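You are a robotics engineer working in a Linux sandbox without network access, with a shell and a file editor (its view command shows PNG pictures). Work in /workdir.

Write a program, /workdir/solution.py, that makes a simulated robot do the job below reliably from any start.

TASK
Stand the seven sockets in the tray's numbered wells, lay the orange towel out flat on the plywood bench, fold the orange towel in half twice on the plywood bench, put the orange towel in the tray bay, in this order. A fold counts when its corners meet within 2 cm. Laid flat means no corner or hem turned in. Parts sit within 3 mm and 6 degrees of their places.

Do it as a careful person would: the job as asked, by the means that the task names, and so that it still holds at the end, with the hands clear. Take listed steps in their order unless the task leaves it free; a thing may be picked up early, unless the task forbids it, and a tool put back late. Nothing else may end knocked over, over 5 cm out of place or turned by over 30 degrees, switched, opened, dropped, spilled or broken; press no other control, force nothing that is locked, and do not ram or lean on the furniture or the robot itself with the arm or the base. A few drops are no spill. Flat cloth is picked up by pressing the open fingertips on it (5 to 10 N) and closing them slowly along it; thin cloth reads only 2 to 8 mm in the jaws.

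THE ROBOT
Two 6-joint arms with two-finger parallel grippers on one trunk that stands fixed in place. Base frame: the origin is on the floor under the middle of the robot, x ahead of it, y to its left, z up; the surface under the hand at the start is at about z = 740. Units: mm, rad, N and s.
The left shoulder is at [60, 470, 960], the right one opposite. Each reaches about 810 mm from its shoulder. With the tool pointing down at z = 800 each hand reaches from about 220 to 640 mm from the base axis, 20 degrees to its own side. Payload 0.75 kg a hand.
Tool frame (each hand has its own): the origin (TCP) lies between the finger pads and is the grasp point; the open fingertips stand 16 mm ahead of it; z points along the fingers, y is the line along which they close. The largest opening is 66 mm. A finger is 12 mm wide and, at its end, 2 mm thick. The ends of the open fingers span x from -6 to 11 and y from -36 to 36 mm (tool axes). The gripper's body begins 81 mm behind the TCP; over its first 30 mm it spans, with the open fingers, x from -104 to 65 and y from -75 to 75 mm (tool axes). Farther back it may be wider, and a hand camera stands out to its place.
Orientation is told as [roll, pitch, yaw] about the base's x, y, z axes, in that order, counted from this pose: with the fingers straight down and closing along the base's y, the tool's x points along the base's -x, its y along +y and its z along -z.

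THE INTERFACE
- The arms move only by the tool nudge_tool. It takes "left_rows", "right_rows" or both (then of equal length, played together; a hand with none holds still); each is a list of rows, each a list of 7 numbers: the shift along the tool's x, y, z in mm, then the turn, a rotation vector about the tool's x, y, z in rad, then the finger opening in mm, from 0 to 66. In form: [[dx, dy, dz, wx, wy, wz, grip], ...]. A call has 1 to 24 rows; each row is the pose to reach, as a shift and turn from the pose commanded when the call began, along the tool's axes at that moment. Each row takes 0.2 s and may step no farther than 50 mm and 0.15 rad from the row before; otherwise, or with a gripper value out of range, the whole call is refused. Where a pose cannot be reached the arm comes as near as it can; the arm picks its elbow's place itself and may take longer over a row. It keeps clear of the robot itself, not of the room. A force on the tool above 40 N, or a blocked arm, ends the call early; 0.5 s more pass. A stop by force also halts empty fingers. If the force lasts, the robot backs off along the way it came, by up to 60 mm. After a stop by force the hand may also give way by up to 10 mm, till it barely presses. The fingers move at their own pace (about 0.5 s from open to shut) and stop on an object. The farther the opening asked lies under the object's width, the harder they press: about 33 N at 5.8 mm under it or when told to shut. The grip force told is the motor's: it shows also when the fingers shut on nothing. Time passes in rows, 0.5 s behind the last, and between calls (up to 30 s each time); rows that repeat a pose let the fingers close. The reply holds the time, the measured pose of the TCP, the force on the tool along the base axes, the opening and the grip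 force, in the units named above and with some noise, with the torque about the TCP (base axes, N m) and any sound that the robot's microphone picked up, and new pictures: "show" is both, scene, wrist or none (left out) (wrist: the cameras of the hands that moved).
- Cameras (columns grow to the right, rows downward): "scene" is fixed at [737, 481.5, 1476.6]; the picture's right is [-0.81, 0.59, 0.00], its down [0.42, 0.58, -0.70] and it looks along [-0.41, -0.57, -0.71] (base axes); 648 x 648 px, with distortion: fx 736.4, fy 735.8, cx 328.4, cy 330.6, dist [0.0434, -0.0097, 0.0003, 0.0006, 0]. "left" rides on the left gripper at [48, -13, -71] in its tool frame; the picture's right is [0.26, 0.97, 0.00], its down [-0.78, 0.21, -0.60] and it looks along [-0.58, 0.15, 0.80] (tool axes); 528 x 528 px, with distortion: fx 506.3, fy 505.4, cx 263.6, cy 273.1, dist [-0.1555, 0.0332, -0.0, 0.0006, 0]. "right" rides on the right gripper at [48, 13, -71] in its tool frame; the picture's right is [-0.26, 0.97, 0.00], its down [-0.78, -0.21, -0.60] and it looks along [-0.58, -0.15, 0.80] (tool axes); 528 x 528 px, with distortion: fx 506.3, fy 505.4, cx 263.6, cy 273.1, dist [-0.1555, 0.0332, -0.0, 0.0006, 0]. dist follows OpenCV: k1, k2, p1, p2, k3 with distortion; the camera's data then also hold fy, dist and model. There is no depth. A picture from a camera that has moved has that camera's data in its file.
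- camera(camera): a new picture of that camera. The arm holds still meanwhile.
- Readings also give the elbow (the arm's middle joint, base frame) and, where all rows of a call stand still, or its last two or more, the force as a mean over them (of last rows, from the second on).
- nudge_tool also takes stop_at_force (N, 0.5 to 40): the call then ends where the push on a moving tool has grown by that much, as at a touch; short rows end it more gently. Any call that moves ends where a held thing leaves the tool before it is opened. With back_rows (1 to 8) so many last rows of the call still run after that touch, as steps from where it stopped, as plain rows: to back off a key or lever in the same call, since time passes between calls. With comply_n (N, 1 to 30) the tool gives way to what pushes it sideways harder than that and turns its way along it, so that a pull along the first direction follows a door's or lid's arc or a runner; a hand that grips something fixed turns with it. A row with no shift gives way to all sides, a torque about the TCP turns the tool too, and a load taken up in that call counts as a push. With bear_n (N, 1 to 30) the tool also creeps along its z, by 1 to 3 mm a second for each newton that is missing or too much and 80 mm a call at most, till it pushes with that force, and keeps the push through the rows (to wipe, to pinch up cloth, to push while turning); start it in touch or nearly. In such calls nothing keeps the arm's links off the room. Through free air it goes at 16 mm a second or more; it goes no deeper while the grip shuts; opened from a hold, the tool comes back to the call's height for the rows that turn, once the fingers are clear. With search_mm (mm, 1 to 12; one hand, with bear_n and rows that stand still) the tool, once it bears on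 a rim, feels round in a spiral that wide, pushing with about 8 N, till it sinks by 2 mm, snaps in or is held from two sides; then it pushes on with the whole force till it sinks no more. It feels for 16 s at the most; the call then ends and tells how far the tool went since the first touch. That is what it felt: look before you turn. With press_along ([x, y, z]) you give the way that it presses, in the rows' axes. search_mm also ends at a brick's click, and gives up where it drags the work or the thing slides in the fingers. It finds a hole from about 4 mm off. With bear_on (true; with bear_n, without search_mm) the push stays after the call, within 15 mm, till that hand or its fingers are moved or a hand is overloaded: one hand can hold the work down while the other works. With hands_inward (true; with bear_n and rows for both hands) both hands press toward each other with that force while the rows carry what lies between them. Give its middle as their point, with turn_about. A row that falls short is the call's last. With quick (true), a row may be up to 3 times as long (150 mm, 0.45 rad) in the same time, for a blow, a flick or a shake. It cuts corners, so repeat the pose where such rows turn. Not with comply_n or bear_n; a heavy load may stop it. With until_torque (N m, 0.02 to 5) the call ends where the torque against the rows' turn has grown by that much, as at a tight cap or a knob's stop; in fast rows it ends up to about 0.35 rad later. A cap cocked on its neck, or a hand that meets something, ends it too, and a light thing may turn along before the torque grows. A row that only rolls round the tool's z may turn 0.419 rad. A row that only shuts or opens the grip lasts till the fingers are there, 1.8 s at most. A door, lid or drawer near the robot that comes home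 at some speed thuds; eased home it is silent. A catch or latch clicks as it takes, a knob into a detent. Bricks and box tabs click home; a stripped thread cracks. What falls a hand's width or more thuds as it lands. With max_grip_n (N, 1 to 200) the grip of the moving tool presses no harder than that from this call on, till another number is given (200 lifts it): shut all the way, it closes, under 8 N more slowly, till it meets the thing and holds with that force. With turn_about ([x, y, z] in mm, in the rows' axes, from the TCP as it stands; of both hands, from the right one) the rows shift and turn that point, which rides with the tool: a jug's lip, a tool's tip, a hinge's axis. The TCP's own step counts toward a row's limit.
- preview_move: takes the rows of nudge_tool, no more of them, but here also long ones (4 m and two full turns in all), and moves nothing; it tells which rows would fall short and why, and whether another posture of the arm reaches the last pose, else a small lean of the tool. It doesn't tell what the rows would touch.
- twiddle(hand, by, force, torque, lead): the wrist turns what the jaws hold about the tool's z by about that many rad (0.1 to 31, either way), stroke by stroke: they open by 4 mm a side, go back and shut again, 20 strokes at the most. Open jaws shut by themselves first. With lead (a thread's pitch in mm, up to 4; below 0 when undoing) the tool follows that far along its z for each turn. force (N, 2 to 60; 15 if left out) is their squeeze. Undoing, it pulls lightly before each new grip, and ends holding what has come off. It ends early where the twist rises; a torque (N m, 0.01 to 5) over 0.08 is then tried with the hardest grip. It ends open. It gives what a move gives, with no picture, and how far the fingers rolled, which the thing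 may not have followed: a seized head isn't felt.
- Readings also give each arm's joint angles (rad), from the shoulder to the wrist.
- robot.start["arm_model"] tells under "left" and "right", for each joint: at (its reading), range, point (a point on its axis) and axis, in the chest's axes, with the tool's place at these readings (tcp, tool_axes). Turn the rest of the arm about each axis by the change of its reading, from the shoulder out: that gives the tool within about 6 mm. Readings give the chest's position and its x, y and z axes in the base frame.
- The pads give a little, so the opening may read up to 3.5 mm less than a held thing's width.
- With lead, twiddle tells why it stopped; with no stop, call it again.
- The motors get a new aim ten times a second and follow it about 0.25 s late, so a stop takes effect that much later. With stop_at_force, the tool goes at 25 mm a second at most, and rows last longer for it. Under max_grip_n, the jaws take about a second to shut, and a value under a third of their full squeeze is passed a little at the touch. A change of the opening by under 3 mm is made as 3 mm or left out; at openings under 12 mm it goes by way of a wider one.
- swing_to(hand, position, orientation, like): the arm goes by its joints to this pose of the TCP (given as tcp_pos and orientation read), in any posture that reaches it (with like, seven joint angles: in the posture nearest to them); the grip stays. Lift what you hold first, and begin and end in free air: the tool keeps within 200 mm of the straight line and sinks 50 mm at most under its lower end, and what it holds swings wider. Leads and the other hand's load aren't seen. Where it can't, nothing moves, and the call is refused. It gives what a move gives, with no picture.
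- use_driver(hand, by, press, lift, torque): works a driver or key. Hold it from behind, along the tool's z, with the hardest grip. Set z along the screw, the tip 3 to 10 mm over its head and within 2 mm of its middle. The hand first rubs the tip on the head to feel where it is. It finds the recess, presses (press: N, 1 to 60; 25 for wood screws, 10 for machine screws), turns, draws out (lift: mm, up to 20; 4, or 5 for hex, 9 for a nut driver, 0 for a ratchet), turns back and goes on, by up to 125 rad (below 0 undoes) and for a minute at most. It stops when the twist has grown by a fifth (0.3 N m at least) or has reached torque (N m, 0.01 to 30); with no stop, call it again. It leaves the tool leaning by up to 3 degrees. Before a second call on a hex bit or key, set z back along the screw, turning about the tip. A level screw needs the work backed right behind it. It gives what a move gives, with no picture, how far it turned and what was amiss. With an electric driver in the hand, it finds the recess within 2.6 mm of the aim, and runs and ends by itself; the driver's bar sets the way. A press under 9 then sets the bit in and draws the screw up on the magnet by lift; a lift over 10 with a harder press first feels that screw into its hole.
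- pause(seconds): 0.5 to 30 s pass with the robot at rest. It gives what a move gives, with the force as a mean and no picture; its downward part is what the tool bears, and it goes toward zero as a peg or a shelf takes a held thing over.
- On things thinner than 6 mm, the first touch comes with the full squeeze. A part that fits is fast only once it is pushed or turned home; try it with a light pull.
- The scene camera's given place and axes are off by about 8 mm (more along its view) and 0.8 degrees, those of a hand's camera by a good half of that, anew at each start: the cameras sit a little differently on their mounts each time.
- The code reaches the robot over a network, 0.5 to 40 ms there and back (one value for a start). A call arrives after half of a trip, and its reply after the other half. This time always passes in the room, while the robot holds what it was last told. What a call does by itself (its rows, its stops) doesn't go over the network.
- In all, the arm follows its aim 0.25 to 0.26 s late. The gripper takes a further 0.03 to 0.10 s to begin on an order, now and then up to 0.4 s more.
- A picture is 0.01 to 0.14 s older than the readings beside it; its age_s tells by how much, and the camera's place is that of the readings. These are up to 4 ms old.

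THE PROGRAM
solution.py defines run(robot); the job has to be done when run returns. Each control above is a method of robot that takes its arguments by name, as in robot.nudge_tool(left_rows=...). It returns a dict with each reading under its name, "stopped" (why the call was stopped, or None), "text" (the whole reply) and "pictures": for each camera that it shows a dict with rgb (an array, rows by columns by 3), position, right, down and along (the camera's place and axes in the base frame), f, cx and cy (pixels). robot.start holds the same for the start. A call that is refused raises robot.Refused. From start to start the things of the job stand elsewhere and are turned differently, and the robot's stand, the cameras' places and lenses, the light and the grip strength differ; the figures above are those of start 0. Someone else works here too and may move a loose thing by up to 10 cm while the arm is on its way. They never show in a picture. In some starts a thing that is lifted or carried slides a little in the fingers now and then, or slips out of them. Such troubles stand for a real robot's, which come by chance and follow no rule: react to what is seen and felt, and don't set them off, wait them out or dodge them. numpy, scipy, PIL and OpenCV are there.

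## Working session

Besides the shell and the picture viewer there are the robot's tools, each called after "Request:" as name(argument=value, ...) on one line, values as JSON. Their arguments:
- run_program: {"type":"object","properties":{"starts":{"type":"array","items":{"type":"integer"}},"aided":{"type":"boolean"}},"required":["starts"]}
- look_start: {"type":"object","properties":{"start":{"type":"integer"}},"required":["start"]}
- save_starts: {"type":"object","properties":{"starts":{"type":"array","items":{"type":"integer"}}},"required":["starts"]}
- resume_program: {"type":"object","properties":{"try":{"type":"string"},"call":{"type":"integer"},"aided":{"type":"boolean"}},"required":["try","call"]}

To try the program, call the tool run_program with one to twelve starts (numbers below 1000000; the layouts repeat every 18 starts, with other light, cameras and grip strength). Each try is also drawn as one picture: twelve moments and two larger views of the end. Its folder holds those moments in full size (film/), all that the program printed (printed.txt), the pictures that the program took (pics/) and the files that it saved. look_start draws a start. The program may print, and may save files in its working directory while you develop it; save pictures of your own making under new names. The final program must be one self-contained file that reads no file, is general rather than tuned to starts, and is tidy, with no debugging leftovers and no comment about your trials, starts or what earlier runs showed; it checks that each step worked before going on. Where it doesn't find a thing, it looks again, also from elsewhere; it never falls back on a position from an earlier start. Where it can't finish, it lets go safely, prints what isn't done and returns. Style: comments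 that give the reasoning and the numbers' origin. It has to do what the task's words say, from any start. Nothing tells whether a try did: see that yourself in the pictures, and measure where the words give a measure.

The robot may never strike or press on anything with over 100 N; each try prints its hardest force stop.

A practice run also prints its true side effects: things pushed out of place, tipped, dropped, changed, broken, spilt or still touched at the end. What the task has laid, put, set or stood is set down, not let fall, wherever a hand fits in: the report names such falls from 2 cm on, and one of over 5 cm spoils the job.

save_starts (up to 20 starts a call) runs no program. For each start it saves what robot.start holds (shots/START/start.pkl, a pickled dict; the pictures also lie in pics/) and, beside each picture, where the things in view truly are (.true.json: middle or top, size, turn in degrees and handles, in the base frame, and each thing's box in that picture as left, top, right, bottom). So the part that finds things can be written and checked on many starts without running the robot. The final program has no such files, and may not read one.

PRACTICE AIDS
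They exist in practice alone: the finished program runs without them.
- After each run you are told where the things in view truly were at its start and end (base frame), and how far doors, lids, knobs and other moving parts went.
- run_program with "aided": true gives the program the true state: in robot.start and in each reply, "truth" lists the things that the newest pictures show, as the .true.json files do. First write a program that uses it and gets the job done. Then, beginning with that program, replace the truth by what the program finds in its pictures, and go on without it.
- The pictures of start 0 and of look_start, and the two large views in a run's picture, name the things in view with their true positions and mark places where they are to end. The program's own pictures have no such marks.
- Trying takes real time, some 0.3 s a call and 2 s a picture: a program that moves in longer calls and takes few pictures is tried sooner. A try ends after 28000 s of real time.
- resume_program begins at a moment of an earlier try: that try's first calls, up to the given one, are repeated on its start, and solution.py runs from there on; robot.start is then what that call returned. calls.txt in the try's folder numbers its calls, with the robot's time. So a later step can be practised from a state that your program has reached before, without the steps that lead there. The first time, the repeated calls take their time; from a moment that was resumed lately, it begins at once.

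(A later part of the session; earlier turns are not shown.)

```bash
cd /workdir; cat src/g_job.py; sed -n 1,420p src/f_towel.py
```

```text
# ======================================================================================
# The job
# ======================================================================================

STEPS = ("stand the sockets in their wells", "lay the towel out flat", "fold the towel twice", "put the towel in the bay")
# How far apart the towel's corners may seem in each attempt at folding it. The task allows 20 mm
# and the pictures are good to about 2; the fewer attempts are left, the less is asked.
LIMITS = (18.0, 18.5, 19.0, 20.0, 22.0, 45.0)


class Job(SocketWork, TowelWork):
    """Does the steps in their order, and keeps a list of those still to do."""

    def __init__(self, robot):
        super().__init__(robot)
        self.undone = STEPS

    def fold_and_stow(self, limit):
        """One attempt at the towel. Returns the most that its corners lay apart: infinite if it is not in the bay."""
        self.undone = STEPS[1:]
        if not self.lay_flat():
            return np.inf
        self.undone = STEPS[2:]
        packet, spread = self.fold_twice(limit) or (None, np.inf)
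        dbg('ATTEMPT packet', spread)  #DBG
        if spread > limit:
            return np.inf
        self.undone = STEPS[3:]
        stowed = self.put_away(packet)
        dbg('ATTEMPT bay', stowed)  #DBG
        return max(spread, stowed)

    def keep_sockets(self):
        """The towel brushes past the tray: see that the sockets still stand, and stand again any that do not."""
        self.review_wells()
        dbg('KEEP', self.unseated())  #DBG
        if self.unseated():
            self.stand_sockets()

    def handle_towel(self):
        """Spread, fold and stow the towel. A fold that is not good enough is shaken out and made anew."""
        for attempt, limit in enumerate(LIMITS):
            if attempt:
                self.upset(self.scan(self.spot(140, 100)))
                with suppress(Stuck):       # the towel may only hide a socket; the last check tells
                    self.keep_sockets()
            try:
                spread = self.fold_and_stow(limit)
                if spread <= limit:
                    return spread
            except Stuck as trouble:
                print(f"Beginning the towel again: {trouble}.")
                self.give_up_hold()
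        raise Stuck(f"the towel did not come right in {len(LIMITS)} attempts")

    def work(self):
        self.calibrate()
        self.stand_sockets()
        self.park(*self.arms)
        spread = self.handle_towel()
        self.undone = STEPS[:1]
        self.keep_sockets()
        self.undone = STEPS[2:3]
        if spread > 20:
            raise Stuck(f"the towel is in the bay, but its corners lie about {spread:.0f} mm apart")
        print(f"Done: the sockets stand in their wells, and the towel lies in the bay with its corners within about {spread:.0f} mm.")

    def withdraw(self):
        """Set down whatever a hand still holds, and take the hands clear."""
        for arm in self.arms:
            if arm.grip == 0 and arm.gap > 15:      # a socket: the folded towel reads less
                self.shift(arm, (BENCH + GRASP_HEIGHT - arm.tip[2]) * UP, step=8, stop_at_force=8)
                self.let_go(arm, arm.gap + 14)
        self.give_up_hold()
        self.park(*self.arms)


def run(robot):
    job = Job(robot)
    try:
        job.work()
    except Exception as trouble:    # whatever it is, the hands still have to let go
        print(f"Not done: {'; '.join(job.undone)} ({trouble}).")
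    job.withdraw()
# ======================================================================================
# The towel
# ======================================================================================

LONG, SHORT, THICK = 434.0, 290.0, 4.0      # the towel, measured in pictures
DIAGONAL = float(np.hypot(LONG, SHORT))
# Fingertips tend to slide over flat cloth. Set down on either side of a corner, this far from
# its point, they push its hems up instead.
INSET, STRADDLE = 21.0, 64.0
SPAN = 410.0        # between the hands when a long hem is just taut
# Where the left hand lays its corner, from the bench's edge and from the tray's side: this it
# reaches wherever the tray stands, clear of the tray and of the robot's stand.
NEAR, SIDE = 85.0, 44.0
HEM_INSET = 25.0    # from a corner to where a hand takes the hem
LAYER = 6.0         # from one layer of the folded towel to the next
# Openings for taking a hem: a wide one copes with waves, a narrow one leaves a short tail that lands where it should.
WIDE, NARROW = 42.0, 27.0
TAIL = 15.0         # how far beyond the fingertips that tail lands
# Where the first fold lays its upper corners, from the lower ones (left and right, measured like spot).
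# The upper layer has the shorter way round the second fold, so it is set off to the left by half of
# that. Cloth resists shear, so this comes with a slight turn.
SET_OFF = np.array([[5.0, -9.0], [-4.0, -11.0]])
DRIFT = np.array([[-7.0, 0.0], [-3.0, 0.0]])    # how far laying it drags the lower corners along
SPREADS = 16        # spreading mostly takes three to six steps


class Tip:
    """A point of the towel's outline that may be a corner."""

    def __init__(self, point, inward, score):
        self.point, self.inward, self.score = point, inward, score

    @property
    def hold(self):
        return self.point + INSET * self.inward


class Survey:
    """Maps of the bench, in steps of 1 mm, put together from pictures."""

    def __init__(self, grid, blue):
        self.points, self.blue, self.views = grid.points(BENCH + THICK), blue, []
        self.seen, self.pale, self.bare = np.zeros((3, *grid.shape), bool)

    def add(self, view, tray):
        orange, seen = view.resample(self.points, view.orange(tray))
        r, _, b = cv2.split(cv2.blur(view.resample(self.points)[0], (5, 5)).astype(float))
        pale = seen & (orange < 0.3)
        self.seen |= seen
        self.pale |= pale       # a fold may hide bench in one picture, but never the reverse
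        self.bare |= pale & (r < 240)
        self.blue = np.where(pale, 0.75 * b > r + 5, self.blue)
        self.views.append(view)

    def towel(self):
        """The largest orange patch, or None. Overexposed places look alike: they count where cloth is on both sides."""
        cloth = self.seen & ~self.pale
        patches = ndimage.label(ndimage.binary_opening(cloth, iterations=1))[0]
        far = cv2.distanceTransform(np.uint8((patches == 0) | (np.bincount(patches.ravel())[patches] < 500)), cv2.DIST_L2, 5) > 45
        between = cv2.distanceTransform(np.uint8(~far), cv2.DIST_L2, 5) > 45
        labels, count = ndimage.label(ndimage.binary_closing(cloth | (between & self.seen & ~self.bare), iterations=3))
        sizes = np.bincount(labels.ravel())[1:]
        return ndimage.binary_fill_holes(labels == 1 + sizes.argmax()) if count and sizes.max() > 2000 else None


class Shape:
    """The towel's outline on the bench, as points 1 mm apart, counter-clockwise."""

    def __init__(self, grid, mask, views=()):
        self.views = views
        contour = max(cv2.findContours(mask.astype(np.uint8), cv2.RETR_EXTERNAL, cv2.CHAIN_APPROX_NONE)[0], key=len)
        ring = ndimage.gaussian_filter1d(grid.place(contour[:, 0, ::-1]), 1.2, axis=0, mode="wrap")
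        self.area = cv2.contourArea(ring.astype(np.float32), True)
        ring, self.area = ring[::int(np.sign(self.area)) or 1], abs(self.area)
        run = np.r_[0, np.cumsum(np.linalg.norm(np.diff(ring, axis=0), axis=1))]
        steps = np.arange(run[-1])
        self.ring = np.c_[np.interp(steps, run, ring[:, 0]), np.interp(steps, run, ring[:, 1]), np.full(len(steps), BENCH)]
        self.middle = at(grid.place(np.argwhere(mask).mean(0)), BENCH)

    def straight(self, index, way):
        """The outline leaving a point: a point on it, its direction and how far it runs straight."""
        line = None
        for length in (20, 26, 34, 44, 58, 75, 100):
            points = self.ring[(index + way * np.arange(4, length)) % len(self.ring)]
            mean = points.mean(0)
            along = np.linalg.svd(points - mean, full_matrices=False)[2][0]
            if line and np.abs(np.cross(points - mean, along)[:, 2]).max() > 1.3:
                break
            line = mean, along * np.sign(along @ (points[-1] - points[0])), length
        return line

    def tips(self):
        """The outline's points, scored by how like a corner they are.

        Two hems meet sharply, square or (where the corner is creased) narrower, and run on
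        straight; where folds make a point, it is blunt or its sides bend.
        """
        back, ahead = (np.roll(self.ring, k, 0) - self.ring for k in (16, -16))
        bend = np.arctan2(np.cross(ahead, back)[:, 2], (ahead * back).sum(1)) % (2 * np.pi)
        found = []
        for index in np.flatnonzero((bend == ndimage.minimum_filter1d(bend, 25, mode="wrap")) & (bend < 2.3)):
            (p, a, run_a), (q, b, run_b) = self.straight(index, 1), self.straight(index, -1)
            angle = np.arccos(np.clip(a @ b, -1, 1))
            meet = p + a * np.cross(q - p, b)[2] / (np.cross(a, b)[2] + 1e-9)
            blunt = norm(meet - self.ring[index]) * np.tan(angle / 2)
            square = np.exp(-((angle - np.pi / 2) / (0.22 if angle > np.pi / 2 else 0.75)) ** 2)
            score = square * np.sqrt(min(run_a, 60) * min(run_b, 60)) / 60 / (1 + (blunt / 4) ** 2)
            found.append(Tip(self.ring[index], unit(a + b), max(score, 0.02)))
            found[-1].features = (angle, blunt, run_a, run_b)  #DBG
        return sorted(found, key=lambda tip: -tip.score)

    def box(self):
        """Corners of the smallest rectangle round it: near left, near right, far right, far left."""
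        corners = cv2.boxPoints(cv2.minAreaRect(self.ring[:, :2].astype(np.float32)))
        corners = np.c_[corners, np.full(4, BENCH)]
        return corners[np.argsort([(bearing(c - corners.mean(0)) - np.pi / 2) % (2 * np.pi) for c in corners])]

    def corners(self):
        """The outline's points that reach farthest into the corners of its box."""
        box = self.box()
        outward = [unit(unit(c - box[k - 1]) + unit(c - box[(k + 1) % 4])) for k, c in enumerate(box)]
        return [Tip(self.ring[(self.ring @ out).argmax()], -out, 1.0) for out in outward]

    def fits(self, length, width, short, over, bent=22, filled=0.88):
        """True if this is a rectangle with straight sides, none too short or too long by so much.

        short and over may be pairs, for the long and the short sides.
        """
        corners = np.array([tip.point for tip in self.corners()])
        sides = np.linalg.norm(corners - np.roll(corners, -1, 0), axis=1)
        sides = np.roll(sides, int(sides[0] < sides[1])).reshape(2, 2) - [length, width]
        rim = np.linspace(corners, np.roll(corners, -1, 0), 16).reshape(-1, 1, 3)
        bow = np.linalg.norm(rim - self.ring, axis=2).min(1).max()
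        dbg("fits", length, width, sides.ravel(), bow, self.area / length / width) if abs(self.area / length / width - 1) < 0.2 else None  #DBG
        return (sides + short).min() > 0 and (sides - over).max() < 0 and bow < bent and self.area > filled * length * width

    def is_flat(self):
        """A corner turned in shortens a short hem by 20 mm or more; a long one may just be wavy."""
        return self.fits(LONG, SHORT, (30, 16), 12, filled=0.96)

    def flap_over(self, a, b):
        """The point of a flap that lies across the hem from a to b, or None.

        Where cloth stands out beyond a hem, the hem shows as a dark line if it is uppermost.
        """
        along, across = unit(b - a), np.cross(UP, unit(b - a))
        beyond, line = (self.ring - a) @ across, np.linspace(a, b, 60)
        ring = self.ring[:, :2].astype(np.float32)
        inside = line[[cv2.pointPolygonTest(ring, (float(x), float(y)), True) > 10 for x, y, _ in line]]
        if beyond.max() < 40 or (self.middle - a) @ across > 0 or len(inside) < 8:
            return None
        part, offsets = np.linspace(0, 1, 40)[:, None], np.arange(-14, 15, 1.5)
        stretch = inside[-1] - part * along * min(norm(inside[-1] - inside[0]), 120) + 10 * UP
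        lines = np.array([stretch + (p + part * (q - p)) * across for p in offsets for q in offsets])
        seam = max(view.agreement(lines, lines + along, 1.2).max() for view in self.views)
        dbg("seam", float(seam))  #DBG
        return None if seam > 0.62 else self.ring[beyond.argmax()]      # a free hem scores about 0.8, none 0.2


def corner_scores(steps_a, steps_b, arm_length):
    """For each point of a map, how well two hems that leave it along the map's axes lie on edges.

    steps_a and steps_b tell where the picture steps up along the first and the second axis. A hem
    may run askew by 0.4 rad, and the worse of the two counts.
    """
    run, arms = np.arange(6, arm_length), []
    for axis, steps in enumerate((steps_a, steps_b)):
        sums = []
        for slope in np.arange(-0.4, 0.41, 0.05):
            line = np.zeros((2 * arm_length + 1,) * 2, np.float32)
            line[arm_length + np.rint(slope * run).astype(int), arm_length + run] = 1 / len(run)
            sums.append(cv2.filter2D(np.float32(steps), -1, line.T.copy() if axis else line, borderType=cv2.BORDER_CONSTANT) - 0.3 * slope ** 2)
        arms.append(np.max(sums, 0))
    return np.minimum(*arms)


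def stacked_corners(view, tray, near, a, b):
    """The top layer's corner (None if unclear), and the one made by the outermost hems of all layers.

    a and b point along the hems into the cloth. An upper hem shows as a sharp step from its bright
    face down into the shade that it casts, and the top corner is the innermost that has two of them.
    """
    way = np.arange(-30, 110, 0.5)
    points = near + way[:, None, None] * a + way[:, None] * b
    light, seen = view.resample(points, np.log(view.rgb[..., :2] + np.float32(15)).mean(2))
    cloth = np.clip(view.resample(points, view.orange(tray))[0] / 0.6, 0, 1)
    rims, hems = [], []
    for axis in (0, 1):
        def slope(values, blur):
            return ndimage.gaussian_filter(values, np.roll((blur, 4), axis), order=np.roll((1, 0), axis))
        sharp = slope(light, 2) - slope(light, 7)
        rims.append(0.8 * np.tanh(9 * slope(cloth, 2)) * seen)
        hems.append(np.maximum(sharp / (np.abs(sharp) + 0.01) * cloth * seen, rims[-1]))
    outer, scores = corner_scores(*rims, 110), corner_scores(*hems, 70)
    tops = peaks(scores, 4, max(0.45, 0.8 * min(scores.max(), 0.8)))
    dbg("   stack", [(round(float(scores[k]), 2), *(points[k] - near)[:2].round().astype(int).tolist()) for k in peaks(scores, 4, 0.4)[:5]], float(outer.max()))  #DBG
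    outer = points[np.unravel_index(outer[:110, :110].argmax(), (110, 110))]     # within 25 mm of the outline's corner
    return points[max(tops, key=sum)] if tops else None, outer


def closing_pose(pose, way, gap, narrower, roll):
    """Where a hand goes as it closes on the cloth's end, from gap to narrower.

    One finger stays on the cloth, and the other pushes the end up against it along the bench. On a
    stack of layers that finger would be lifted off the bench; so the hand rolls over, as far as roll.
    """
    pos, axes = pose
    line = axes[:, 1] * np.sign(axes[:, 1] @ way)
    closed = min((gap - narrower) / max(gap - 16, 1), 1)
    over = turn(closed * max(roll - np.arcsin(line[2]), 0) * np.cross(way, UP))
    tip = pos + TIP * axes[:, 2] + (gap * line - narrower * over @ line) / 2 * [1, 1, -1]
    return tip - TIP * over @ axes[:, 2], over @ axes


class TowelWork(Cell):
    """Spreads the towel, folds it and lays it in the bay."""

    def __init__(self, robot):
        super().__init__(robot)
        self.let_go_at = []     # where the hands last let go of the towel, and how sure that it was a corner
        self.steps = []         # what was done to spread it since it last hung from one point
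        self.hems = np.zeros(2)     # how far from the bench's edge the lower layer's corners were last seen
        self.drops = dict.fromkeys(self.arms, 2.0)      # see take_upper_hem
        self.shirt = None       # a map of the blue shirt that lies beside the free bench
        self.random = np.random.default_rng(0)

    def spot(self, x, y, z=0.0):
        """A point of the free bench right of the tray: x from the bench's edge, y from the tray's side."""
        return self.tray.place(-250 + x, -TRAY_HALF[1] - y, z)

    def measure(self, point):
        """The inverse of spot."""
        x, y, z = self.tray.local(point)
        return np.array([x + 250, -TRAY_HALF[1] - y, z])

    def in_wells(self):
        return [Socket(size, self.tray.well(size) - WELL_DEPTH * UP) for size in SIZES]

    # ---- finding ----

    def scan(self, near):
        """Look down on the towel, first near this point, until its whole outline has been seen."""
        grid = Grid(self.spot(-90, 700), self.spot(560, -330), 1.0)
        survey = Survey(grid, self.shirt[1] if self.shirt else np.zeros(grid.shape, bool))
        searches = [self.spot(x, y) for x, y in ((170, 230), (330, 120), (330, 400), (100, 480), (200, -150))]
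        target, mask, tried = near, None, []
        for _ in range(8):
            arm = self.look_down(target, 450) or self.look_down(target, 330)
            tried.append(target)
            if arm:
                survey.add(self.look(arm), self.tray)
            mask = survey.towel()
            if mask is None:
                if not searches:
                    break
                target = searches.pop(0)
                continue
            unseen = survey.points[ndimage.binary_dilation(mask, iterations=3) & ~mask & ~survey.seen]
            if len(unseen) < 12:
                break
            # Aim a little beyond the unseen stretch that lies farthest from all aims so far.
            edge = unseen[np.min([np.linalg.norm(unseen - aim, axis=1) for aim in tried], 0).argmax()]
            target = unseen[np.linalg.norm(unseen - edge, axis=1) < 250].mean(0)
        if mask is None:
            raise Stuck("the towel is not to be seen")
        self.shirt = grid, ndimage.binary_opening(survey.blue, iterations=3)
        shape = Shape(grid, mask, survey.views)
        dbg_scan(self, grid, mask, shape)  #DBG
        return shape

    # ---- handling ----

    def free_for(self, pose, opening):
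        """True if a hand in this pose touches nothing but the towel: the shirt would come along."""
        grid, blue = self.shirt
        near = pose[0] + np.array([(x, y, TIP) for x in (-18, 0, 18) for y in np.linspace(-1, 1, 7) * (opening / 2 + 14)]) @ pose[1].T
        return not grid.read(blue, near).any() and self.clearance((pose[0] + 3 * UP, pose[1]), opening, self.in_wells()) > 3

    def pinch_pose(self, arm, point, along, goal=None, turned=0.0, opening=STRADDLE):
        """The best pose for a pinch whose ridge runs about along this direction, or None.

        The wrist must be left room to turn the cloth by an angle on its way to goal.
        """
        best, out = (np.inf, None), arm.outward(point)
        swing = 0.0 if goal is None else turned - wrap(arm.outward(goal) - out)
        for off in (0, -0.25, 0.25, -0.5, 0.5) if self.measure(point)[0] > 6 else ():
            towards = out + wrap(bearing(along) + off - out, np.pi)
            for yaw in (towards, towards + np.pi):
                spin = max(abs(wrap(yaw - out)), abs(wrap(yaw - out) + swing))
                pose = arm.holding_pose(point + THICK * UP, yaw, towards, most=0.7) if spin < 2.75 else None
                if pose and self.free_for(pose, opening):
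                    cost = 2 * abs(off) + 0.2 * spin + norm(lean_and_yaw(pose[1])[0])
                    best = min(best, (cost, pose), key=lambda option: option[0])
        return best[1]

    def touch(self, arm, pose, opening, force):
        """Bring the fingertips just over the cloth. Returns the options that press them down on it."""
        self.park(*[other for other in self.arms if other is not arm and other.grip > 0])
        self.travel(arm, (pose[0] + 45 * UP, pose[1]), grip=opening)
        miss = self.creep(arm, (pose[0] + 3 * UP, pose[1]), -UP, (20, 8, 0))
        dbg("touch miss", miss)  #DBG
        return dict(bear_n=force, press_along=[float(k) for k in arm.command[1].T @ -UP])

    def pinch(self, arm, pose, opening=STRADDLE, force=5.0, way=None, roll=0.0):
        """Press the fingertips on the cloth and close them slowly. True if cloth is in the jaws.

        Given the way into the cloth, they close on its end, as closing_pose tells.
        """
        press = self.touch(arm, pose, opening, force)
        if force > 5:
            self.set_grip(arm, opening, 6, **press)
            dbg('pressed', arm.tip, 'outer z', arm.tip[2] - BENCH - arm.gap / 2 * abs(arm.pose[1][2, 1]), arm.force)  #DBG
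        for _ in range(3):      # cloth that slides off a pad is taken for a loss, and halts the fingers
            grips = np.r_[[arm.gap] * 5, np.linspace(arm.gap - 4, 0, 12), 0, 0]
            path = [arm.goal if way is None else closing_pose(arm.goal, way, arm.gap, min(max(grip, 8), arm.gap), roll) for grip in grips]
            if not self.play({arm: path}, {arm: grips}, **press):
                break
        dbg("pinch", arm.name, "tip", arm.tip, "lean", norm(lean_and_yaw(pose[1])[0]), "force", arm.force, "GAP", arm.gap)  #DBG
        return 1.0 < arm.gap < opening - 4

    def rolled_pose(self, arm, tip, way, roll, opening, most=0.76, yaw=None, over=0.0):
        """The pose that closes along way, with the finger on that side raised by roll; or None.

        To reach out, it leans only about the closing line, which leaves the roll as it is.
        It has room to follow that finger while it closes, and to roll over as far as over.
        """
        out = arm.outward(tip)
        towards = out + wrap(bearing(way) + np.pi / 2 - out, np.pi)
        yaw = towards if yaw is None else yaw + wrap(towards - yaw, np.pi)
        for pitch in np.arange(0, most, 0.03):
            axes, last = (turn(k * np.cross(way, UP)) @ tool_axes(yaw, pitch, towards) for k in (roll, over or roll))
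            point = tip + 5.4 * abs(axes[2, 0]) * UP
            pose, shut = (point - TIP * axes[:, 2], axes), (point + 0.6 * opening * way - 4 * UP - TIP * last[:, 2], last)
            if (arm.reaches(*pose) and arm.reaches(*shut) and self.free_for(pose, opening)
                    and (not over or self.clearance((shut[0] + 7 * UP, last), 0.0, self.in_wells(), body=RAIL) > 6)):
                return pose
        return None

    def end_pose(self, arm, end, way, opening, drop, most=0.76, over=0.0):
        """The pose with one fingertip on the cloth and the other, lower by drop, 8 mm before its end.

        way points into the cloth. None if out of reach.
        """
        poses = (self.rolled_pose(arm, end - 8 * way + opening / 2 * (np.cos(roll) * way + np.sin(roll) * UP), way, roll, opening, most, over=over)
                 for roll in drop / opening - np.array([0, 0.04, 0.08]))
        return next(filter(None, poses), None)

    def sweep(self, routes, speed=150.0, towards=None):
        """Lead the fingertips through lists of (point, yaw), the arms in step, at this many mm/s."""
        routes = {arm: [(arm.goal[0] + TIP * arm.goal[1][:, 2], lean_and_yaw(arm.goal[1])[1])] + list(route)
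                  for arm, route in routes.items()}
        paths = {arm: [] for arm in routes}
        for leg in range(len(next(iter(routes.values()))) - 1):
            count = max(int(np.ceil(norm(route[leg + 1][0] - route[leg][0]) / (0.2 * speed) + 1e-6)) for route in routes.values())
            for arm, route in routes.items():
                (a, _), (b, _) = route[leg:leg + 2]
                yaw_a, yaw_b = (arm.outward(p) + wrap(yaw - arm.outward(p)) for p, yaw in route[leg:leg + 2])
                for k in np.arange(1, count + 1) / count:
                    paths[arm].append(self.carrying_pose(arm, a + k * (b - a), yaw_a + k * (yaw_b - yaw_a), towards))
        return self.play({arm: path + path[-1:] for arm, path in paths.items()})

    @staticmethod
    def carrying_pose(arm, tip, yaw, towards=None):
        """The most upright pose for the fingertips at a point, or as near to it as they come.

        It leans away from the shoulder, or as nearly towards a given bearing as reach allows.
        """
        out, distance = arm.outward(tip), norm((tip - arm.shoulder)[:2])
        for part in np.arange(0, 1, 0.1) if towards is not None else ():
            pose = arm.holding_pose(tip, yaw, towards + part * wrap(out - towards), most=1.05, slack=10)
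            if pose:
                return pose
        towards = out + np.pi * (distance < 300 and tip[2] < BENCH + 200)
        for shift in range(0, 400, 5):      # 450 mm from the shoulder, every height is in reach
            pose = arm.holding_pose(tip + shift * np.sign(450 - distance) * heading(out), yaw, towards, most=1.7, slack=10)
            if pose:
                return pose
        raise Stuck(f"the {arm.name} hand does not reach {tip.round()}")

    def release(self, *arms, opening=30.0):
        """Open the fingers and raise the hands."""
        self.play({arm: [arm.goal] * 4 for arm in arms}, {arm: np.linspace(8, opening, 4) for arm in arms})
        self.lift_off(*arms)

    def lift_off(self, *arms):
        self.play({arm: arm.glide(arm.goal, (arm.goal[0] + 70 * UP, arm.goal[1]), 20) for arm in arms})

    def give_up_hold(self):
        """After a miss or a slip: lay what still hangs in a hand on the free bench, and let go.

        It is lifted clear first, since cloth that hangs over the bench's edge would pull the rest down.
        """
        for arm in self.arms[::-1] * 3:     # a way that was cut short is taken again
            if arm.grip == 0 and arm.gap > 1.0 and arm.tip[2] > BENCH + 70:
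                self.set_grip(self.other(arm), OPEN, 3)
                self.park(self.other(arm))
                here, middle, end = arm.tip, self.spot(230, 200, 470), self.spot(90, 90, 35)
                spin = np.clip(wrap(lean_and_yaw(arm.goal[1])[1] - arm.outward(here)), -2, 2)
                self.sweep({arm: [(place, arm.outward(place) + spin) for place in (at((2 * here + middle) / 3, middle[2]), middle, end)]})
        for arm in self.arms:
            if arm.grip < OPEN:
                self.release(arm)

    def trail_pose(self, tip):
        """The right hand's pinch for trail (or None), the line's two ends and the turn on the way."""
        start, end = self.spot(392, 412), self.spot(55, 15)
        turned = wrap(bearing(start - end) - bearing(tip.inward))
        return self.pinch_pose(self.right, tip.hold, tip.inward, end, turned), start, end, turned

    def trail(self, tip):
        """Hang the towel from a tip and lay it out in a line that ends where the left hand reaches.

        What hangs lowest, and so trails last, is always a corner.
        """
        arm, (pose, start, end, turned) = self.right, self.trail_pose(tip)
        self.steps = []
        if not self.pinch(arm, pose):
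            return self.give_up_hold()
        yaw = lean_and_yaw(pose[1])[1]
        route = [(at(tip.hold, BENCH + 160), yaw), ((tip.hold + start) / 2 + 400 * UP, yaw + turned / 2), (start + 540 * UP, yaw + turned / 2)]
```

```bash
cd /workdir; sed -n 420,920p src/f_towel.py
```

```text
        route = [(at(tip.hold, BENCH + 160), yaw), ((tip.hold + start) / 2 + 400 * UP, yaw + turned / 2), (start + 540 * UP, yaw + turned / 2)]
        route += [(start + k * (end - start) + z * UP, yaw + turned * (1 + k) / 2) for k, z in ((0, 490), (0.25, 400), (0.7, 170), (1, 10))]
        if self.sweep({arm: route}):
            return self.give_up_hold()
        self.let_go_at = [(arm.tip, tip.score)]
        self.release(arm)

    def abreast(self, yaws, *stages, side=SIDE):
        """Lead both hands through stages of (x, height, distance between them). True if a hold is lost."""
        routes = {arm: [(self.spot(x, side + span * (arm is self.right), z), yaws[arm]) for x, z, span in stages] for arm in self.arms}
        return self.sweep(routes) or min(arm.gap for arm in self.arms) < 1.0

    def lift_by_two(self, poses):
        """Pinch with both hands and raise them a little. True if both hold the towel."""
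        return (all(self.pinch(arm, poses[arm]) for arm in self.arms)
                and not self.sweep({arm: [(at(arm.tip, BENCH + 90), lean_and_yaw(arm.goal[1])[1])] for arm in self.arms})
                and min(arm.gap for arm in self.arms) > 1.0)

    def shake_out(self, tips, poses, yaws):
        """Lift the towel by two tips, draw it taut between them and lay it down towards the robot."""
        left, right = self.arms
        if not self.lift_by_two(poses) or self.abreast(yaws, (200, 350, norm(left.tip - right.tip) - 15)):
            return self.give_up_hold()
        diagonal = norm(tips[0].point - tips[1].point) > LONG + 20
        span, near, side = (DIAGONAL - 2 * INSET, 52, 24) if diagonal else (SPAN, NEAR, SIDE)      # short of the shirt
        self.steps.append("diagonal" if diagonal else "hem")
        # Touching down as far ahead as the left hand reaches leaves a way to drag the free hem straight.
        far = next(x for x in range(390, 150, -5)
                   if left.holding_pose(self.spot(x, side, 260), yaws[left], left.outward(self.spot(x, side)), most=1.7, slack=10))
        stages = (far, 320), (far, 270), (far - 25, 215), (near + 40, 45), (near, 10)
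        if self.abreast(yaws, *[(x, z, span) for x, z in stages], side=side):
            return self.give_up_hold()
        self.let_go_at = [(arm.tip, 1.0 if diagonal else tip.score) for arm, tip in zip(self.arms, tips)]
        self.release(left, right)

    def hem_poses(self, shape):
        """Each hand's pinch of the near hem, close to its corner; None if out of reach."""
        a, b = (tip.point for tip in shape.corners()[:2])
        poses = {}
        for arm, point in ((self.left, a + HEM_INSET * unit(b - a)), (self.right, b + HEM_INSET * unit(a - b))):
            point = shape.ring[np.linalg.norm(shape.ring - point, axis=1).argmin()]
            poses[arm] = self.measure(point)[0] > 10 and self.end_pose(arm, point, np.cross(UP, unit(b - a)), WIDE, 4.0)
        return poses if all(poses.values()) else None

    def take_hem(self, shape):
        """Pinch the near hem by its ends. Returns these, or None."""
        a, b = (tip.point for tip in shape.corners()[:2])
        poses = self.hem_poses(shape)
        return (a, b) if poses and all(self.pinch(arm, poses[arm], WIDE, 10.0, np.cross(UP, unit(b - a))) for arm in self.arms) else None

    def hang_over_edge(self, ends, side):
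        """Lift the towel by the hem that the hands hold and lower its free hem behind the bench's edge.

        Drawn over that edge, a hem cannot tuck under. Returns the hands' yaws and distance, or None.
        """
        if ends is None:
            return None
        a, b = ends
        yaws = {arm: lean_and_yaw(arm.goal[1])[1] + self.tray.yaw - np.pi / 2 - bearing(b - a) for arm in self.arms}
        span = min(LONG, norm(a - b) + 28) - 2 * HEM_INSET + 14     # the soft arms yield 14 mm to keep the hem taut
        for stages in (((60, 150), (-25, 315)), ((-25, 215),)):
            if self.abreast(yaws, *[(x, z, span) for x, z in stages], side=side):
                return None
            self.wait(0.7)      # lets the swing die down
        return yaws, span

    # ---- spreading ----

    def pair_poses(self, a, b):
        """Each hand's pinch of two tips and its yaw for laying them down; None if out of reach."""
        line, poses, yaws = bearing(b.point - a.point), {}, {}
        for arm, tip, inward in ((self.left, a, line), (self.right, b, line + np.pi)):
            # With the line between the hands along the bench's edge, the cloth leaves each hand half forward.
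            turned = wrap(-np.pi / 2 - line) + wrap(inward + arm.side * np.pi / 4 - bearing(tip.inward))
            poses[arm] = self.pinch_pose(arm, tip.hold, tip.inward, self.spot(NEAR, 230 - 195 * arm.side), turned)
            if poses[arm] is None:
                return None
            yaws[arm] = lean_and_yaw(poses[arm][1])[1] + turned
        return poses, yaws

    def best_pair(self, tips):
        """The two tips that promise most, with their pinches; None if no pair is worth a try."""
        options = []
        for a in tips:
            for b in tips:
                span = norm(a.point - b.point)
                if span > SHORT + 10 and (a.point - b.point)[1] > 0.3 * span:
                    # A long hem is the aim. Only opposite corners lie farther apart; laid down
                    # from those, the towel shows all four.
                    if span < LONG + 20:
                        options.append((np.interp(span, (SHORT + 10, LONG - 30), (0.4, 1)) * a.score * b.score, a, b))
                    elif "diagonal" not in self.steps:
                        options.append((0.1 + 0.02 * (a.score + b.score) + 1e-4 * span, a, b))
        for worth, a, b in sorted(options, key=lambda option: -option[0]):
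            plan = worth > 0.06 and self.pair_poses(a, b)
            if plan:
                dbg("PAIR", worth, a.point, b.point)  #DBG
                return ((a, b), *plan)
        return None

    def spread(self, shape):
        """Take the towel a step nearer to lying flat."""
        tips, (a, b, _, _) = shape.tips(), (tip.point for tip in shape.corners())
        if shape.area > 0.68 * LONG * SHORT and (a - b) @ heading(self.tray.yaw + np.pi / 2) > max(330, 0.9 * norm(a - b)):
            if not self.hem_poses(shape) and self.steps[-3:] != ["drag"] * 3 and self.drag(shape):
                return self.steps.append("drag")
            if self.hem_poses(shape) and self.steps.count("turn") < 4:
                self.steps.append("turn")
                return self.turn_over(self.take_hem(shape))
        if "hem" not in self.steps and self.steps.count("pair") < 4:
            for point, score in self.let_go_at:     # a corner stays creased from the pinch
                for tip in sorted(tips, key=lambda tip: norm(tip.hold - point))[:1]:
                    tip.score = max(tip.score, 0.9 * score) if norm(tip.hold - point) < 30 else tip.score
            pair = self.best_pair(tips)
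            if pair:
                flap = shape.flap_over(*(tip.point for tip in pair[0])) if self.steps[-1:] == ["diagonal"] else None
                if flap is not None and self.peel(min(tips, key=lambda tip: norm(tip.point - flap)), pair[0][0]):
                    return None
                self.steps.append("pair")
                return self.shake_out(*pair)
        # What stays rolled up along a diagonal is hung from one of its sides.
        ends = [point for point, _ in self.let_go_at] if self.steps[-1:] == ["diagonal"] else []
        tips = [tip for tip in tips if self.trail_pose(tip)[0]]
        if not tips:
            return self.upset(shape)
        # Chance has a say, so that a pinch that fails is not tried for ever.
        return self.trail(max(tips, key=lambda tip: (0.15 + tip.score) * norm(tip.point - shape.middle) * self.random.uniform(0.6, 1)
                              * (0.3 if any(norm(tip.hold - end) < 40 for end in ends) else 1)))

    def peel(self, flap, corner):
        """Turn a flap back off the hem that starts at corner; lifted, the hem would carry it like a washing line.

        False if the flap is out of reach.
        """
        arm, goal = self.right, self.spot(12, self.measure(corner.point)[1] + 0.85 * norm(flap.point - corner.point), 25)
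        turned = 0.6 * wrap(bearing(goal - corner.point) - bearing(flap.point - corner.point))
        pose = self.pinch_pose(arm, flap.hold, flap.inward, goal, turned)
        if pose is None:
            return False
        self.steps.append("peel")
        if self.pinch(arm, pose):
            yaw, way = lean_and_yaw(pose[1])[1], goal - flap.hold
            self.sweep({arm: [(flap.hold + k * way + z * UP, yaw + k * turned) for k, z in ((0.1, 70), (0.4, 130), (0.8, 80), (1, 0))]})
        self.give_up_hold()
        return True

    def turn_over(self, ends):
        """Comb out a towel that is held by a long hem: hang it up and lay it down forwards."""
        left, side, hold = self.left, SIDE - 4, self.hang_over_edge(ends, SIDE - 4)
        if hold is None:
            return self.give_up_hold()
        yaws, span = hold
        # The left hand lets go as low as it can while the free hem comes up on the bench.
        ends = [(300, 20), (300, 40)] + [(x, 65) for x in range(300, 100, -10)]
        poses = (left.holding_pose(self.spot(x, side, z), yaws[left], left.outward(self.spot(x, side)), most=1.7, slack=10) for x, z in ends)
        x, z = next(end for end, pose in zip(ends, poses) if pose and self.clearance(pose, 30.0, self.in_wells()) > 3)
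        arc = [((215 + k * k * (x - 215)) * np.sin(k * np.pi / 2), z + (215 - z) * np.cos(k * np.pi / 2), span) for k in np.arange(1, 7) / 6]
        dbg('turn end', x, z)  #DBG
        if self.abreast(yaws, *arc, side=side):
            return self.give_up_hold()
        self.let_go_at = []
        self.release(*self.arms, opening=40.0)

    def drag(self, shape):
        """Draw the nearly flat towel along by its leading hem, until both hands reach its near corners."""
        ends = np.array([tip.point for tip in shape.corners()[:2]])
        ways = np.array([self.spot(45, 30), self.spot(45, 30 + norm(ends[1] - ends[0]))]) - ends
        # The corner that has farther to go has the say.
        corner, way = (np.average(k, 0, (ways ** 2).sum(1) + 1) for k in (ends, ways))
        inward = np.cross(UP, np.roll(shape.ring, -15, 0) - np.roll(shape.ring, 15, 0))
        leading = [(point, unit(normal)) for point, normal in zip(shape.ring[::12], inward[::12])
                   if unit(normal) @ unit(way) < -0.6 and self.measure(point)[0] > 10]
        # Pulled in line with that corner, the towel does not swivel about it.
        for point, normal in sorted(leading, key=lambda hold: abs(np.cross(hold[0] - corner, way)[2])):
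            for arm in self.arms:
                pose = self.end_pose(arm, point, normal, WIDE, 4.0)
                goal = point + 30 * normal + way + 15 * unit(way)
                if pose and self.rolled_pose(arm, goal + 15 * UP, normal, 0.0, 50.0):
                    if self.pinch(arm, pose, WIDE, 10.0, normal):
                        yaw = lean_and_yaw(pose[1])[1]
                        self.sweep({arm: [(at(arm.tip, BENCH + 30), yaw), (goal + 30 * UP, yaw), (goal + 15 * UP, yaw)]}, 100)
                    self.give_up_hold()
                    tell(self, 'dragged')  #DBG
                    return True
        return False

    def upset(self, shape):
        """Lift the towel by its top layer alone, so that any folds fall open, and lay it on the free bench."""
        inward = [unit(shape.middle - point) for point in shape.ring[::40]]
        places = [(shape.middle, heading(k * np.pi / 4)) for k in range(4)]
        places += [(point + 45 * way, way) for point, way in zip(shape.ring[::40], inward)]
        self.random.shuffle(places)
        self.steps, self.let_go_at = [], []
        for point, along in places:
            for arm in self.arms[::-1]:
                # The layers' height is not known: the fingers feel their way down from above them.
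                pose = self.pinch_pose(arm, at(point, BENCH + 30), along, opening=44.0)
                if pose and self.clearance((pose[0] - 18 * UP, pose[1]), 44.0, self.in_wells()) > 3:
                    if self.pinch(arm, pose, 44.0, 7.0):
                        self.sweep({arm: [(at(point, BENCH + 200), lean_and_yaw(pose[1])[1])]})
                    return self.give_up_hold()
        raise Stuck("the towel lies out of reach")

    # ---- folding ----

    def look_at_stack(self, near, a, b, layers):
        """stacked_corners, from a close picture; from another one if that is not clear."""
        near = at(near, self.tray.ground(near + 40 * (a + b)) + layers * LAYER)
        found = None, near
        for inward, distance in ((25, 240), (25, 330), (70, 280)):
            arm = found[0] is None and self.look_down(near + inward * (a + b), distance)
            found = stacked_corners(self.look(arm), self.tray, near, a, b) if arm else found
        return found

    def strip_corners(self, shape):
        """The left and right corner of the once folded towel's lower layer, and those of its upper one.

        They are measured like spot. Where the upper layer hides a lower hem, that lies where it was
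        last seen; where it hides one end, that is a towel's length from the other.
        """
        ahead, leftward = heading(self.tray.yaw), heading(self.tray.yaw + np.pi / 2)
        stacks = [self.look_at_stack(tip.point, ahead, -arm.side * leftward, 2) for arm, tip in zip(self.arms, shape.corners())]
        if any(top is None for top, _ in stacks):
            return None
        upper, lower = (np.array([self.measure(stack[k])[:2] for stack in stacks]) for k in (0, 1))
        shows = (upper - lower) * [[1, 1], [1, -1]] > 2.5
        self.hems = lower[:, 0] = np.where(shows[:, 0], lower[:, 0], np.maximum(self.hems, lower[:, 0]))
        for k, sign in ((0, 1), (1, -1)):
            if not shows[k, 1]:
                lower[k, 1] = sign * max(sign * lower[k, 1], sign * lower[1 - k, 1] - LONG + 1)
        return lower, upper

    def laying_axes(self, arm, point, way, roll=0.12):
        """How to hold an end that is to fall along way: with the finger on that side raised by roll, or as near to that as may be."""
        rolls = sorted(np.arange(-0.6, 0.13, 0.06), key=lambda other: abs(other - roll))
        poses = (self.rolled_pose(arm, point, way, other, 8.0, yaw=lean_and_yaw(arm.goal[1])[1]) for other in rolls)
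        return next((pose[1] for pose in poses if pose), arm.goal[1])

    def steer(self, tips, axes=None):
        """Bring fingertips to points, allowing for the lag that their last move left.

        The hands lean out from the given (or present) axes as far as reach demands. What two hands lag towards
        each other is the pull of the hem, and is left alone.
        """
        lags, axes = {arm: arm.goal[0] - arm.pose[0] for arm in tips}, axes or {arm: arm.pose[1] for arm in tips}
< truncated lines 246-249 >
...s[arm] for lean in np.arange(0, 0.6, 0.02)]
            turned = next((a for a in leant if arm.reaches(tip - TIP * a[:, 2], a, 8)), leant[0])
            paths[arm] = arm.glide(arm.goal, (tip - TIP * turned[:, 2], turned), 16)
        return self.play({arm: path + path[-1:] for arm, path in paths.items()})

    def let_fall(self, arms, way, opening):
        """Open the fingers; the one behind stays where it is, and the held end falls along way."""
        grips = np.r_[np.linspace(16, opening, 6), [opening] * 3]
        paths = {arm: [(arm.goal[0] + (grip - arm.gap) / 2 * way, arm.goal[1]) for grip in grips] for arm in arms}
        self.play(paths, {arm: grips for arm in arms})
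        self.lift_off(*arms)

    def lay_hem(self, goals, stages, opening):
        """Draw the held hem towards the robot until the fingertips are at goals (measured like spot), and let it fall.

        stages tell how far before its goal and how high a hand passes. It never sinks faster than it
        draws back, or slack would gather and push the hem out when it is let go. The left hand, at full
        stretch, may sag by 10 mm, and keeps a little higher. True if the hem was not lost.
        """
        ahead = heading(self.tray.yaw)
        axes = {arm: self.laying_axes(arm, self.spot(*goal, 12), -ahead) for arm, goal in goals.items()}
        for before, height in stages:
            if self.steer({arm: self.spot(x + before, y, height + 5 * (arm is self.left)) for arm, (x, y) in goals.items()}, axes):
                return self.give_up_hold()
        rec(self, 'hem over', goals={arm.name: goal for arm, goal in goals.items()})  #DBG
        self.let_fall(self.arms, -ahead, opening + 8)
        rec(self, 'hem laid')  #DBG
        return True

    def fold_across(self, ends):
        """Fold a towel that is held by a long hem across, but stop short, so that both hems show. True if done.

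        The left hand does not reach the far hem of the flat towel. So the towel is hung from its near
        hem and laid down forwards, and the held half is drawn back over the other.
        """
        side, ahead = SIDE + 8, heading(self.tray.yaw)
        hold = self.hang_over_edge(ends, side)
        if hold is None:
            return self.give_up_hold()
        # The upper hem must land where the left hand can take it again, the lower one about 40 mm short of that.
        upper = next((x for x in range(86, 70, -4) if self.end_pose(self.left, self.spot(x + 10, side, 9), ahead, NARROW, 3.0)), 70)
        lower, (yaws, span) = max(upper - 43, 35), hold
        # Drawn 135 mm high, the free hem trails the fingertips by 200 mm.
        if self.abreast(yaws, (65, 200, span), (190, 175, span), (lower + 185, 145, span), side=side) or self.steer(
                {arm: self.spot(lower + 200 + 5 * arm.side, self.measure(arm.tip)[1], 135) for arm in self.arms}):
            return self.give_up_hold()
        self.wait(0.5)
        if self.abreast(yaws, (lower + 165, 108, span), (upper + 98, 80, span), side=side):
            return self.give_up_hold()
        rec(self, 'f1 drawn', lower=lower, upper=upper)  #DBG
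        self.hems = np.full(2, float(lower))
        return self.lay_hem({arm: (upper + 28, self.measure(arm.tip)[1] + 5) for arm in self.arms}, ((34, 48), (14, 32), (0, 23)), WIDE)

    def take_upper_hem(self, lower, upper):
        """Pinch the upper layer's hem alone, by its ends. True if both hands hold it.

        The finger before the hem must be low enough to catch it, yet not so low that it drags the
        lower layer along. One layer reads 2.7 mm; what a hand finds in its jaws corrects its next try.
        """
        a, b = (self.spot(*corner, LAYER + 3) for corner in upper)
        way = np.cross(UP, unit(b - a))
        for arm, corner, overhang in zip(self.arms, (a, b), lower[:, 1] - upper[:, 1]):
            insets = (np.clip(arm.side * overhang + 18, HEM_INSET, 38), HEM_INSET, 18, 12)
            poses = (self.end_pose(arm, corner + arm.side * inset * unit(b - a), way, NARROW, self.drops[arm]) for inset in insets)
            pose = next(filter(None, poses), None)
            if pose is None:
                return False
            if not self.pinch(arm, pose, NARROW, 5.0, way) or arm.gap > 4.3:
                self.drops[arm] = np.clip(self.drops[arm] - 1.5 * np.sign(arm.gap - 2.7), 0, 3.5)
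                rec(self, 'al missed', arm=arm.name)  #DBG
                return False
        rec(self, 'al pinched')  #DBG
        return True

    def lay_anew(self, lower, upper):
        """Lift the upper layer off the lower, which it would drag along, and lay its corners on the lower ones."""
        rec(self, 'al start', upper=upper, lower=lower, wanted=lower + DRIFT + SET_OFF)  #DBG
        if not self.take_upper_hem(lower, upper):
            return self.give_up_hold()
        goals, lifted = {}, {}
        for arm, corner, place in zip(self.arms, upper, lower + DRIFT + SET_OFF):
            x, y, _ = self.measure(arm.tip)
            goals[arm], lifted[arm] = (place[0] + TAIL, y + place[1] - corner[1]), self.spot(x + 12, y, 42)
        if self.steer(lifted):
            return self.give_up_hold()
        self.hems = lower[:, 0] + DRIFT[:, 0]
        return self.lay_hem(goals, ((55, 66), (32, 46), (13, 29), (0, 20)), NARROW)

    def fold_along(self, shape, lower, upper):
        """Lay the right end of the folded strip on its left end.

        It is carried low: hanging high from one point, its sides would curl into a tube.
        """
        arm, (left, right) = self.right, (self.spot(*corner) for corner in (lower + upper) / 2)
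        way = unit(left - right)
        across, stagger = np.cross(way, UP), abs(lower[1, 1] - upper[1, 1])
        end = right + 45 * across - stagger / 2 * way
        end = shape.ring[np.linalg.norm(shape.ring - end, axis=1).argmin()]
        opening = max(38.0, stagger + 26)       # the finger that stays must be on both layers
        pose = self.end_pose(arm, end, way, opening, 8.0, 0.31)
        if pose is None or not self.pinch(arm, pose, opening, 10.0, way) or arm.gap < 3.4:     # one layer reads 2.7
            rec(self, 'f2 missed')  #DBG
            return self.give_up_hold()
        rec(self, 'f2 pinched', opening=opening, end=self.measure(end))  #DBG
        hold, yaw = at(arm.tip, BENCH), lean_and_yaw(pose[1])[1]
        goal = left + ((hold - right) @ across - 8) * across - ((hold - right) @ way + 5) * way
        if self.sweep({arm: [(hold + 25 * way + 55 * UP, yaw), (hold + 55 * way + 70 * UP, yaw), (goal - 90 * way + 70 * UP, yaw)]}):
            return self.give_up_hold()
        # Fingers that point back along the cloth bend it less, and so shift its layers less.
        axes = {arm: self.laying_axes(arm, goal + 22 * UP, way, -0.5)}
        if any(self.steer({arm: goal - k * way + z * UP}, axes) for k, z in ((50, 52), (22, 38), (0, 30))):
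            return self.give_up_hold()
        rec(self, 'f2 over', goal=self.measure(goal))  #DBG
        self.let_fall([arm], way, opening + 8)
        rec(self, 'f2 laid')  #DBG

    def bay_goal(self, arm, inset):
        """Where a hand lays the packet's open end, held at inset from its hems: on that hand's side of the bay."""
        return self.tray.place(BAY_X + arm.side * (inset - SHORT / 4), arm.side * 64, TRAY_FLOOR)

    def take_packet(self, shape):
        """Pinch the packet's open end. Returns the hand, its inset and the way into the cloth; or None.

        Held close to the corners, none of these can droop and be tucked under. The jaws open wide, to
        gather the bottom layer too, which stops short of the others.
        """
        a, b, c, d = (tip.point for tip in shape.corners())
        way = unit(b + c - a - d)
        for arm, over, opening, inset in product(self.arms, (0.6, 0.45), (62.0, 56.0), (35, 25)):
            goal = self.bay_goal(arm, inset)
            pose = self.end_pose(arm, a + inset * unit(d - a), way, opening, 14.0, 0.5, over)
            if pose and arm.holding_pose(goal, 0, arm.outward(goal), most=0.5):
                held = self.pinch(arm, pose, opening, 10.0, way, over)
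                rec(self, 'st pinched', inset=inset, over=over, opening=opening)  #DBG
                return (arm, inset, way) if held else None
        return None

    def stow(self, arm, inset, way):
        """Carry the held packet into the bay. The right hand has to turn it about for that.

        Returns the gap between the fingers just before they let go, or None if the hold was lost.
        """
        goal, trailing = self.bay_goal(arm, inset), heading(self.tray.yaw - arm.side * np.pi / 2)
        start, yaw = at(arm.tip, BENCH), lean_and_yaw(arm.goal[1])[1]
        route = [(start + 30 * way + 90 * UP, yaw), (start + 60 * way + 265 * UP, yaw)]
        yaw += bearing(trailing) - bearing(way)
        # The packet hangs with its middle under the hand. Its fold touches down near the bay's end,
        # and the hand comes down on an arc round it, leaning along the bay so as not to turn it.
        back = trailing + arm.side * 0.28 * heading(self.tray.yaw)
        arc = [(goal + k * back + z * UP, yaw) for k, z in ((160, 255), (160, 230), (160, 182), (143, 157), (104, 130), (67, 88), (42, 56))]
        if self.sweep({arm: route + arc[:1]}) or self.sweep({arm: arc[1:]}, 100, bearing(trailing)):
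            return self.give_up_hold()
        # Drawn along for a little, held as they were picked up, the layers all come taut and lie as they did.
        # The held end stays just high enough for the bottom layer to unfurl before it meets the floor.
        axes = {arm: self.laying_axes(arm, goal + 30 * UP, -trailing, -0.55)}
        if any(self.steer({arm: goal + k * back + z * UP}, axes) for k, z in ((22, 34), (0, 31))):
            return self.give_up_hold()
        rec(self, 'st over')  #DBG
        gap = arm.gap
        self.let_fall([arm], -trailing, 50.0)
        rec(self, 'st laid')  #DBG
        return gap

    # ---- the steps of the job, each checked ----

    def lay_flat(self):
        """Spread the towel until it lies flat, and lay its upper half roughly on the lower. True if done."""
        self.steps, self.let_go_at = [], []
        for _ in range(SPREADS):
            shape = self.scan(self.spot(170, 230))
            dbg('STATE heap', shape.area / LONG / SHORT, self.steps)  #DBG
            if not (shape.is_flat() and self.hem_poses(shape)):
                self.spread(shape)
                continue
            self.steps, self.let_go_at = [], []
            rec(self, 'f1 start', outline=fspots(self, [t.point for t in shape.corners()]))  #DBG
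            if self.fold_across(self.take_hem(shape)):
                return True
        return False

    def fold_twice(self, limit):
        """Bring the first fold's corners together, and make the second fold.

        Returns the packet's outline and how far apart its corners lie, or None if a fold is spoilt.
        """
        folded, layings = None, 0
        for _ in range(9):
            shape = self.scan(self.spot(120, 240))
            dbg('STATE strip', shape.area / LONG / SHORT)  #DBG
            if folded and shape.fits(LONG / 2, SHORT / 2, 35, 40, 32):
                return shape, self.packet_spread(shape, *folded)
            corners = shape.fits(LONG, SHORT / 2, 30, (30, 60), 40) and self.strip_corners(shape)
            rec(self, 'al seen', seen=corners, outline=fspots(self, [t.point for t in shape.corners()]))  #DBG
            if not corners:
                break
            offsets, folded = corners[1] - corners[0], None
            dbg('OFF', offsets.ravel())  #DBG
            # The upper hem can be taken alone only where it stops short of the lower.
            if offsets[:, 0].max() > 13 and layings < 5:
                layings += 1
                self.lay_anew(*corners)
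            elif np.linalg.norm(offsets, axis=1).max() < limit and shape.fits(LONG, SHORT / 2, 30, (30, limit), 40):
                rec(self, 'f2 start')  #DBG
                self.fold_along(shape, *corners)
                folded = corners
            else:
                break
        return None

    def packet_spread(self, shape, lower, upper):
        """How far apart the twice folded towel's corners lie.

        Those of the bottom layers lie where they did in the strip. The top one shows, and the one
        under it shows by its left hem.
        """
        ahead, leftward = heading(self.tray.yaw), heading(self.tray.yaw + np.pi / 2)
        top, outer = self.look_at_stack(shape.corners()[0].point, ahead, -leftward, 4)
        if top is None:
            return np.inf
        top, outer = self.measure(top)[:2], self.measure(outer)[:2]
        corners = np.array([lower[0], upper[0], (top[0] + upper[1, 0] - lower[1, 0], outer[1]), top])
        if corners[:, 0].min() > outer[0]:      # some layer has that outermost hem
            corners[2, 0] = outer[0]
        corners = np.maximum(corners, outer)
        rec(self, 'packet seen', top=top, outer=outer, est=corners, outline=fspots(self, [t.point for t in shape.corners()]))  #DBG
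        return np.linalg.norm(corners[:, None] - corners, axis=2).max()

    def put_away(self, shape):
        """Lay the packet in the bay. Returns how far apart its corners then lie: infinite if it is not there."""
        # Freshly gathered, four layers read 11 mm or more and three about 10; drawn flat by their weight, 9 and 7.
        for least in (10.5, 10.5, 8.0, 8.0):
            hold = self.take_packet(shape)
            gap = self.stow(*hold) if hold and hold[0].gap > least else self.give_up_hold()
            shape = self.scan(self.tray.pos if gap else self.spot(120, 140))
            dbg('STATE bay', shape.area / LONG / SHORT, gap)  #DBG
            if not shape.fits(LONG / 2, SHORT / 2, 45, 40, 32):
                break
            if gap:
                spread = self.spread_in_bay(shape, hold[0].side)
                return spread if gap > 8.2 else max(spread, 20.0)       # the bottom layer, which does not show, may have slipped
        return np.inf

    def spread_in_bay(self, shape, side):
        """How far apart the corners of the packet lie, which are on this side of the bay (1: left)."""
        ahead, leftward = side * heading(self.tray.yaw), side * heading(self.tray.yaw + np.pi / 2)
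        top, outer = self.look_at_stack(shape.corners()[1 - side].point, ahead, -leftward, 4)
        rec(self, 'bay seen', top=None if top is None else self.measure(top), outer=self.measure(outer), outline=fspots(self, [t.point for t in shape.corners()]))  #DBG
        # The packet's top, 30 mm over the bench, is mapped a little too large.
        inside = (np.abs(self.tray.local(shape.ring) - [BAY_X, 0, 0])[:, :2] < BAY_HALF + 12).all()
        return max(norm(top - outer), 10.0) if inside and top is not None else np.inf      # the bottom corner hides about 10 mm inside
```

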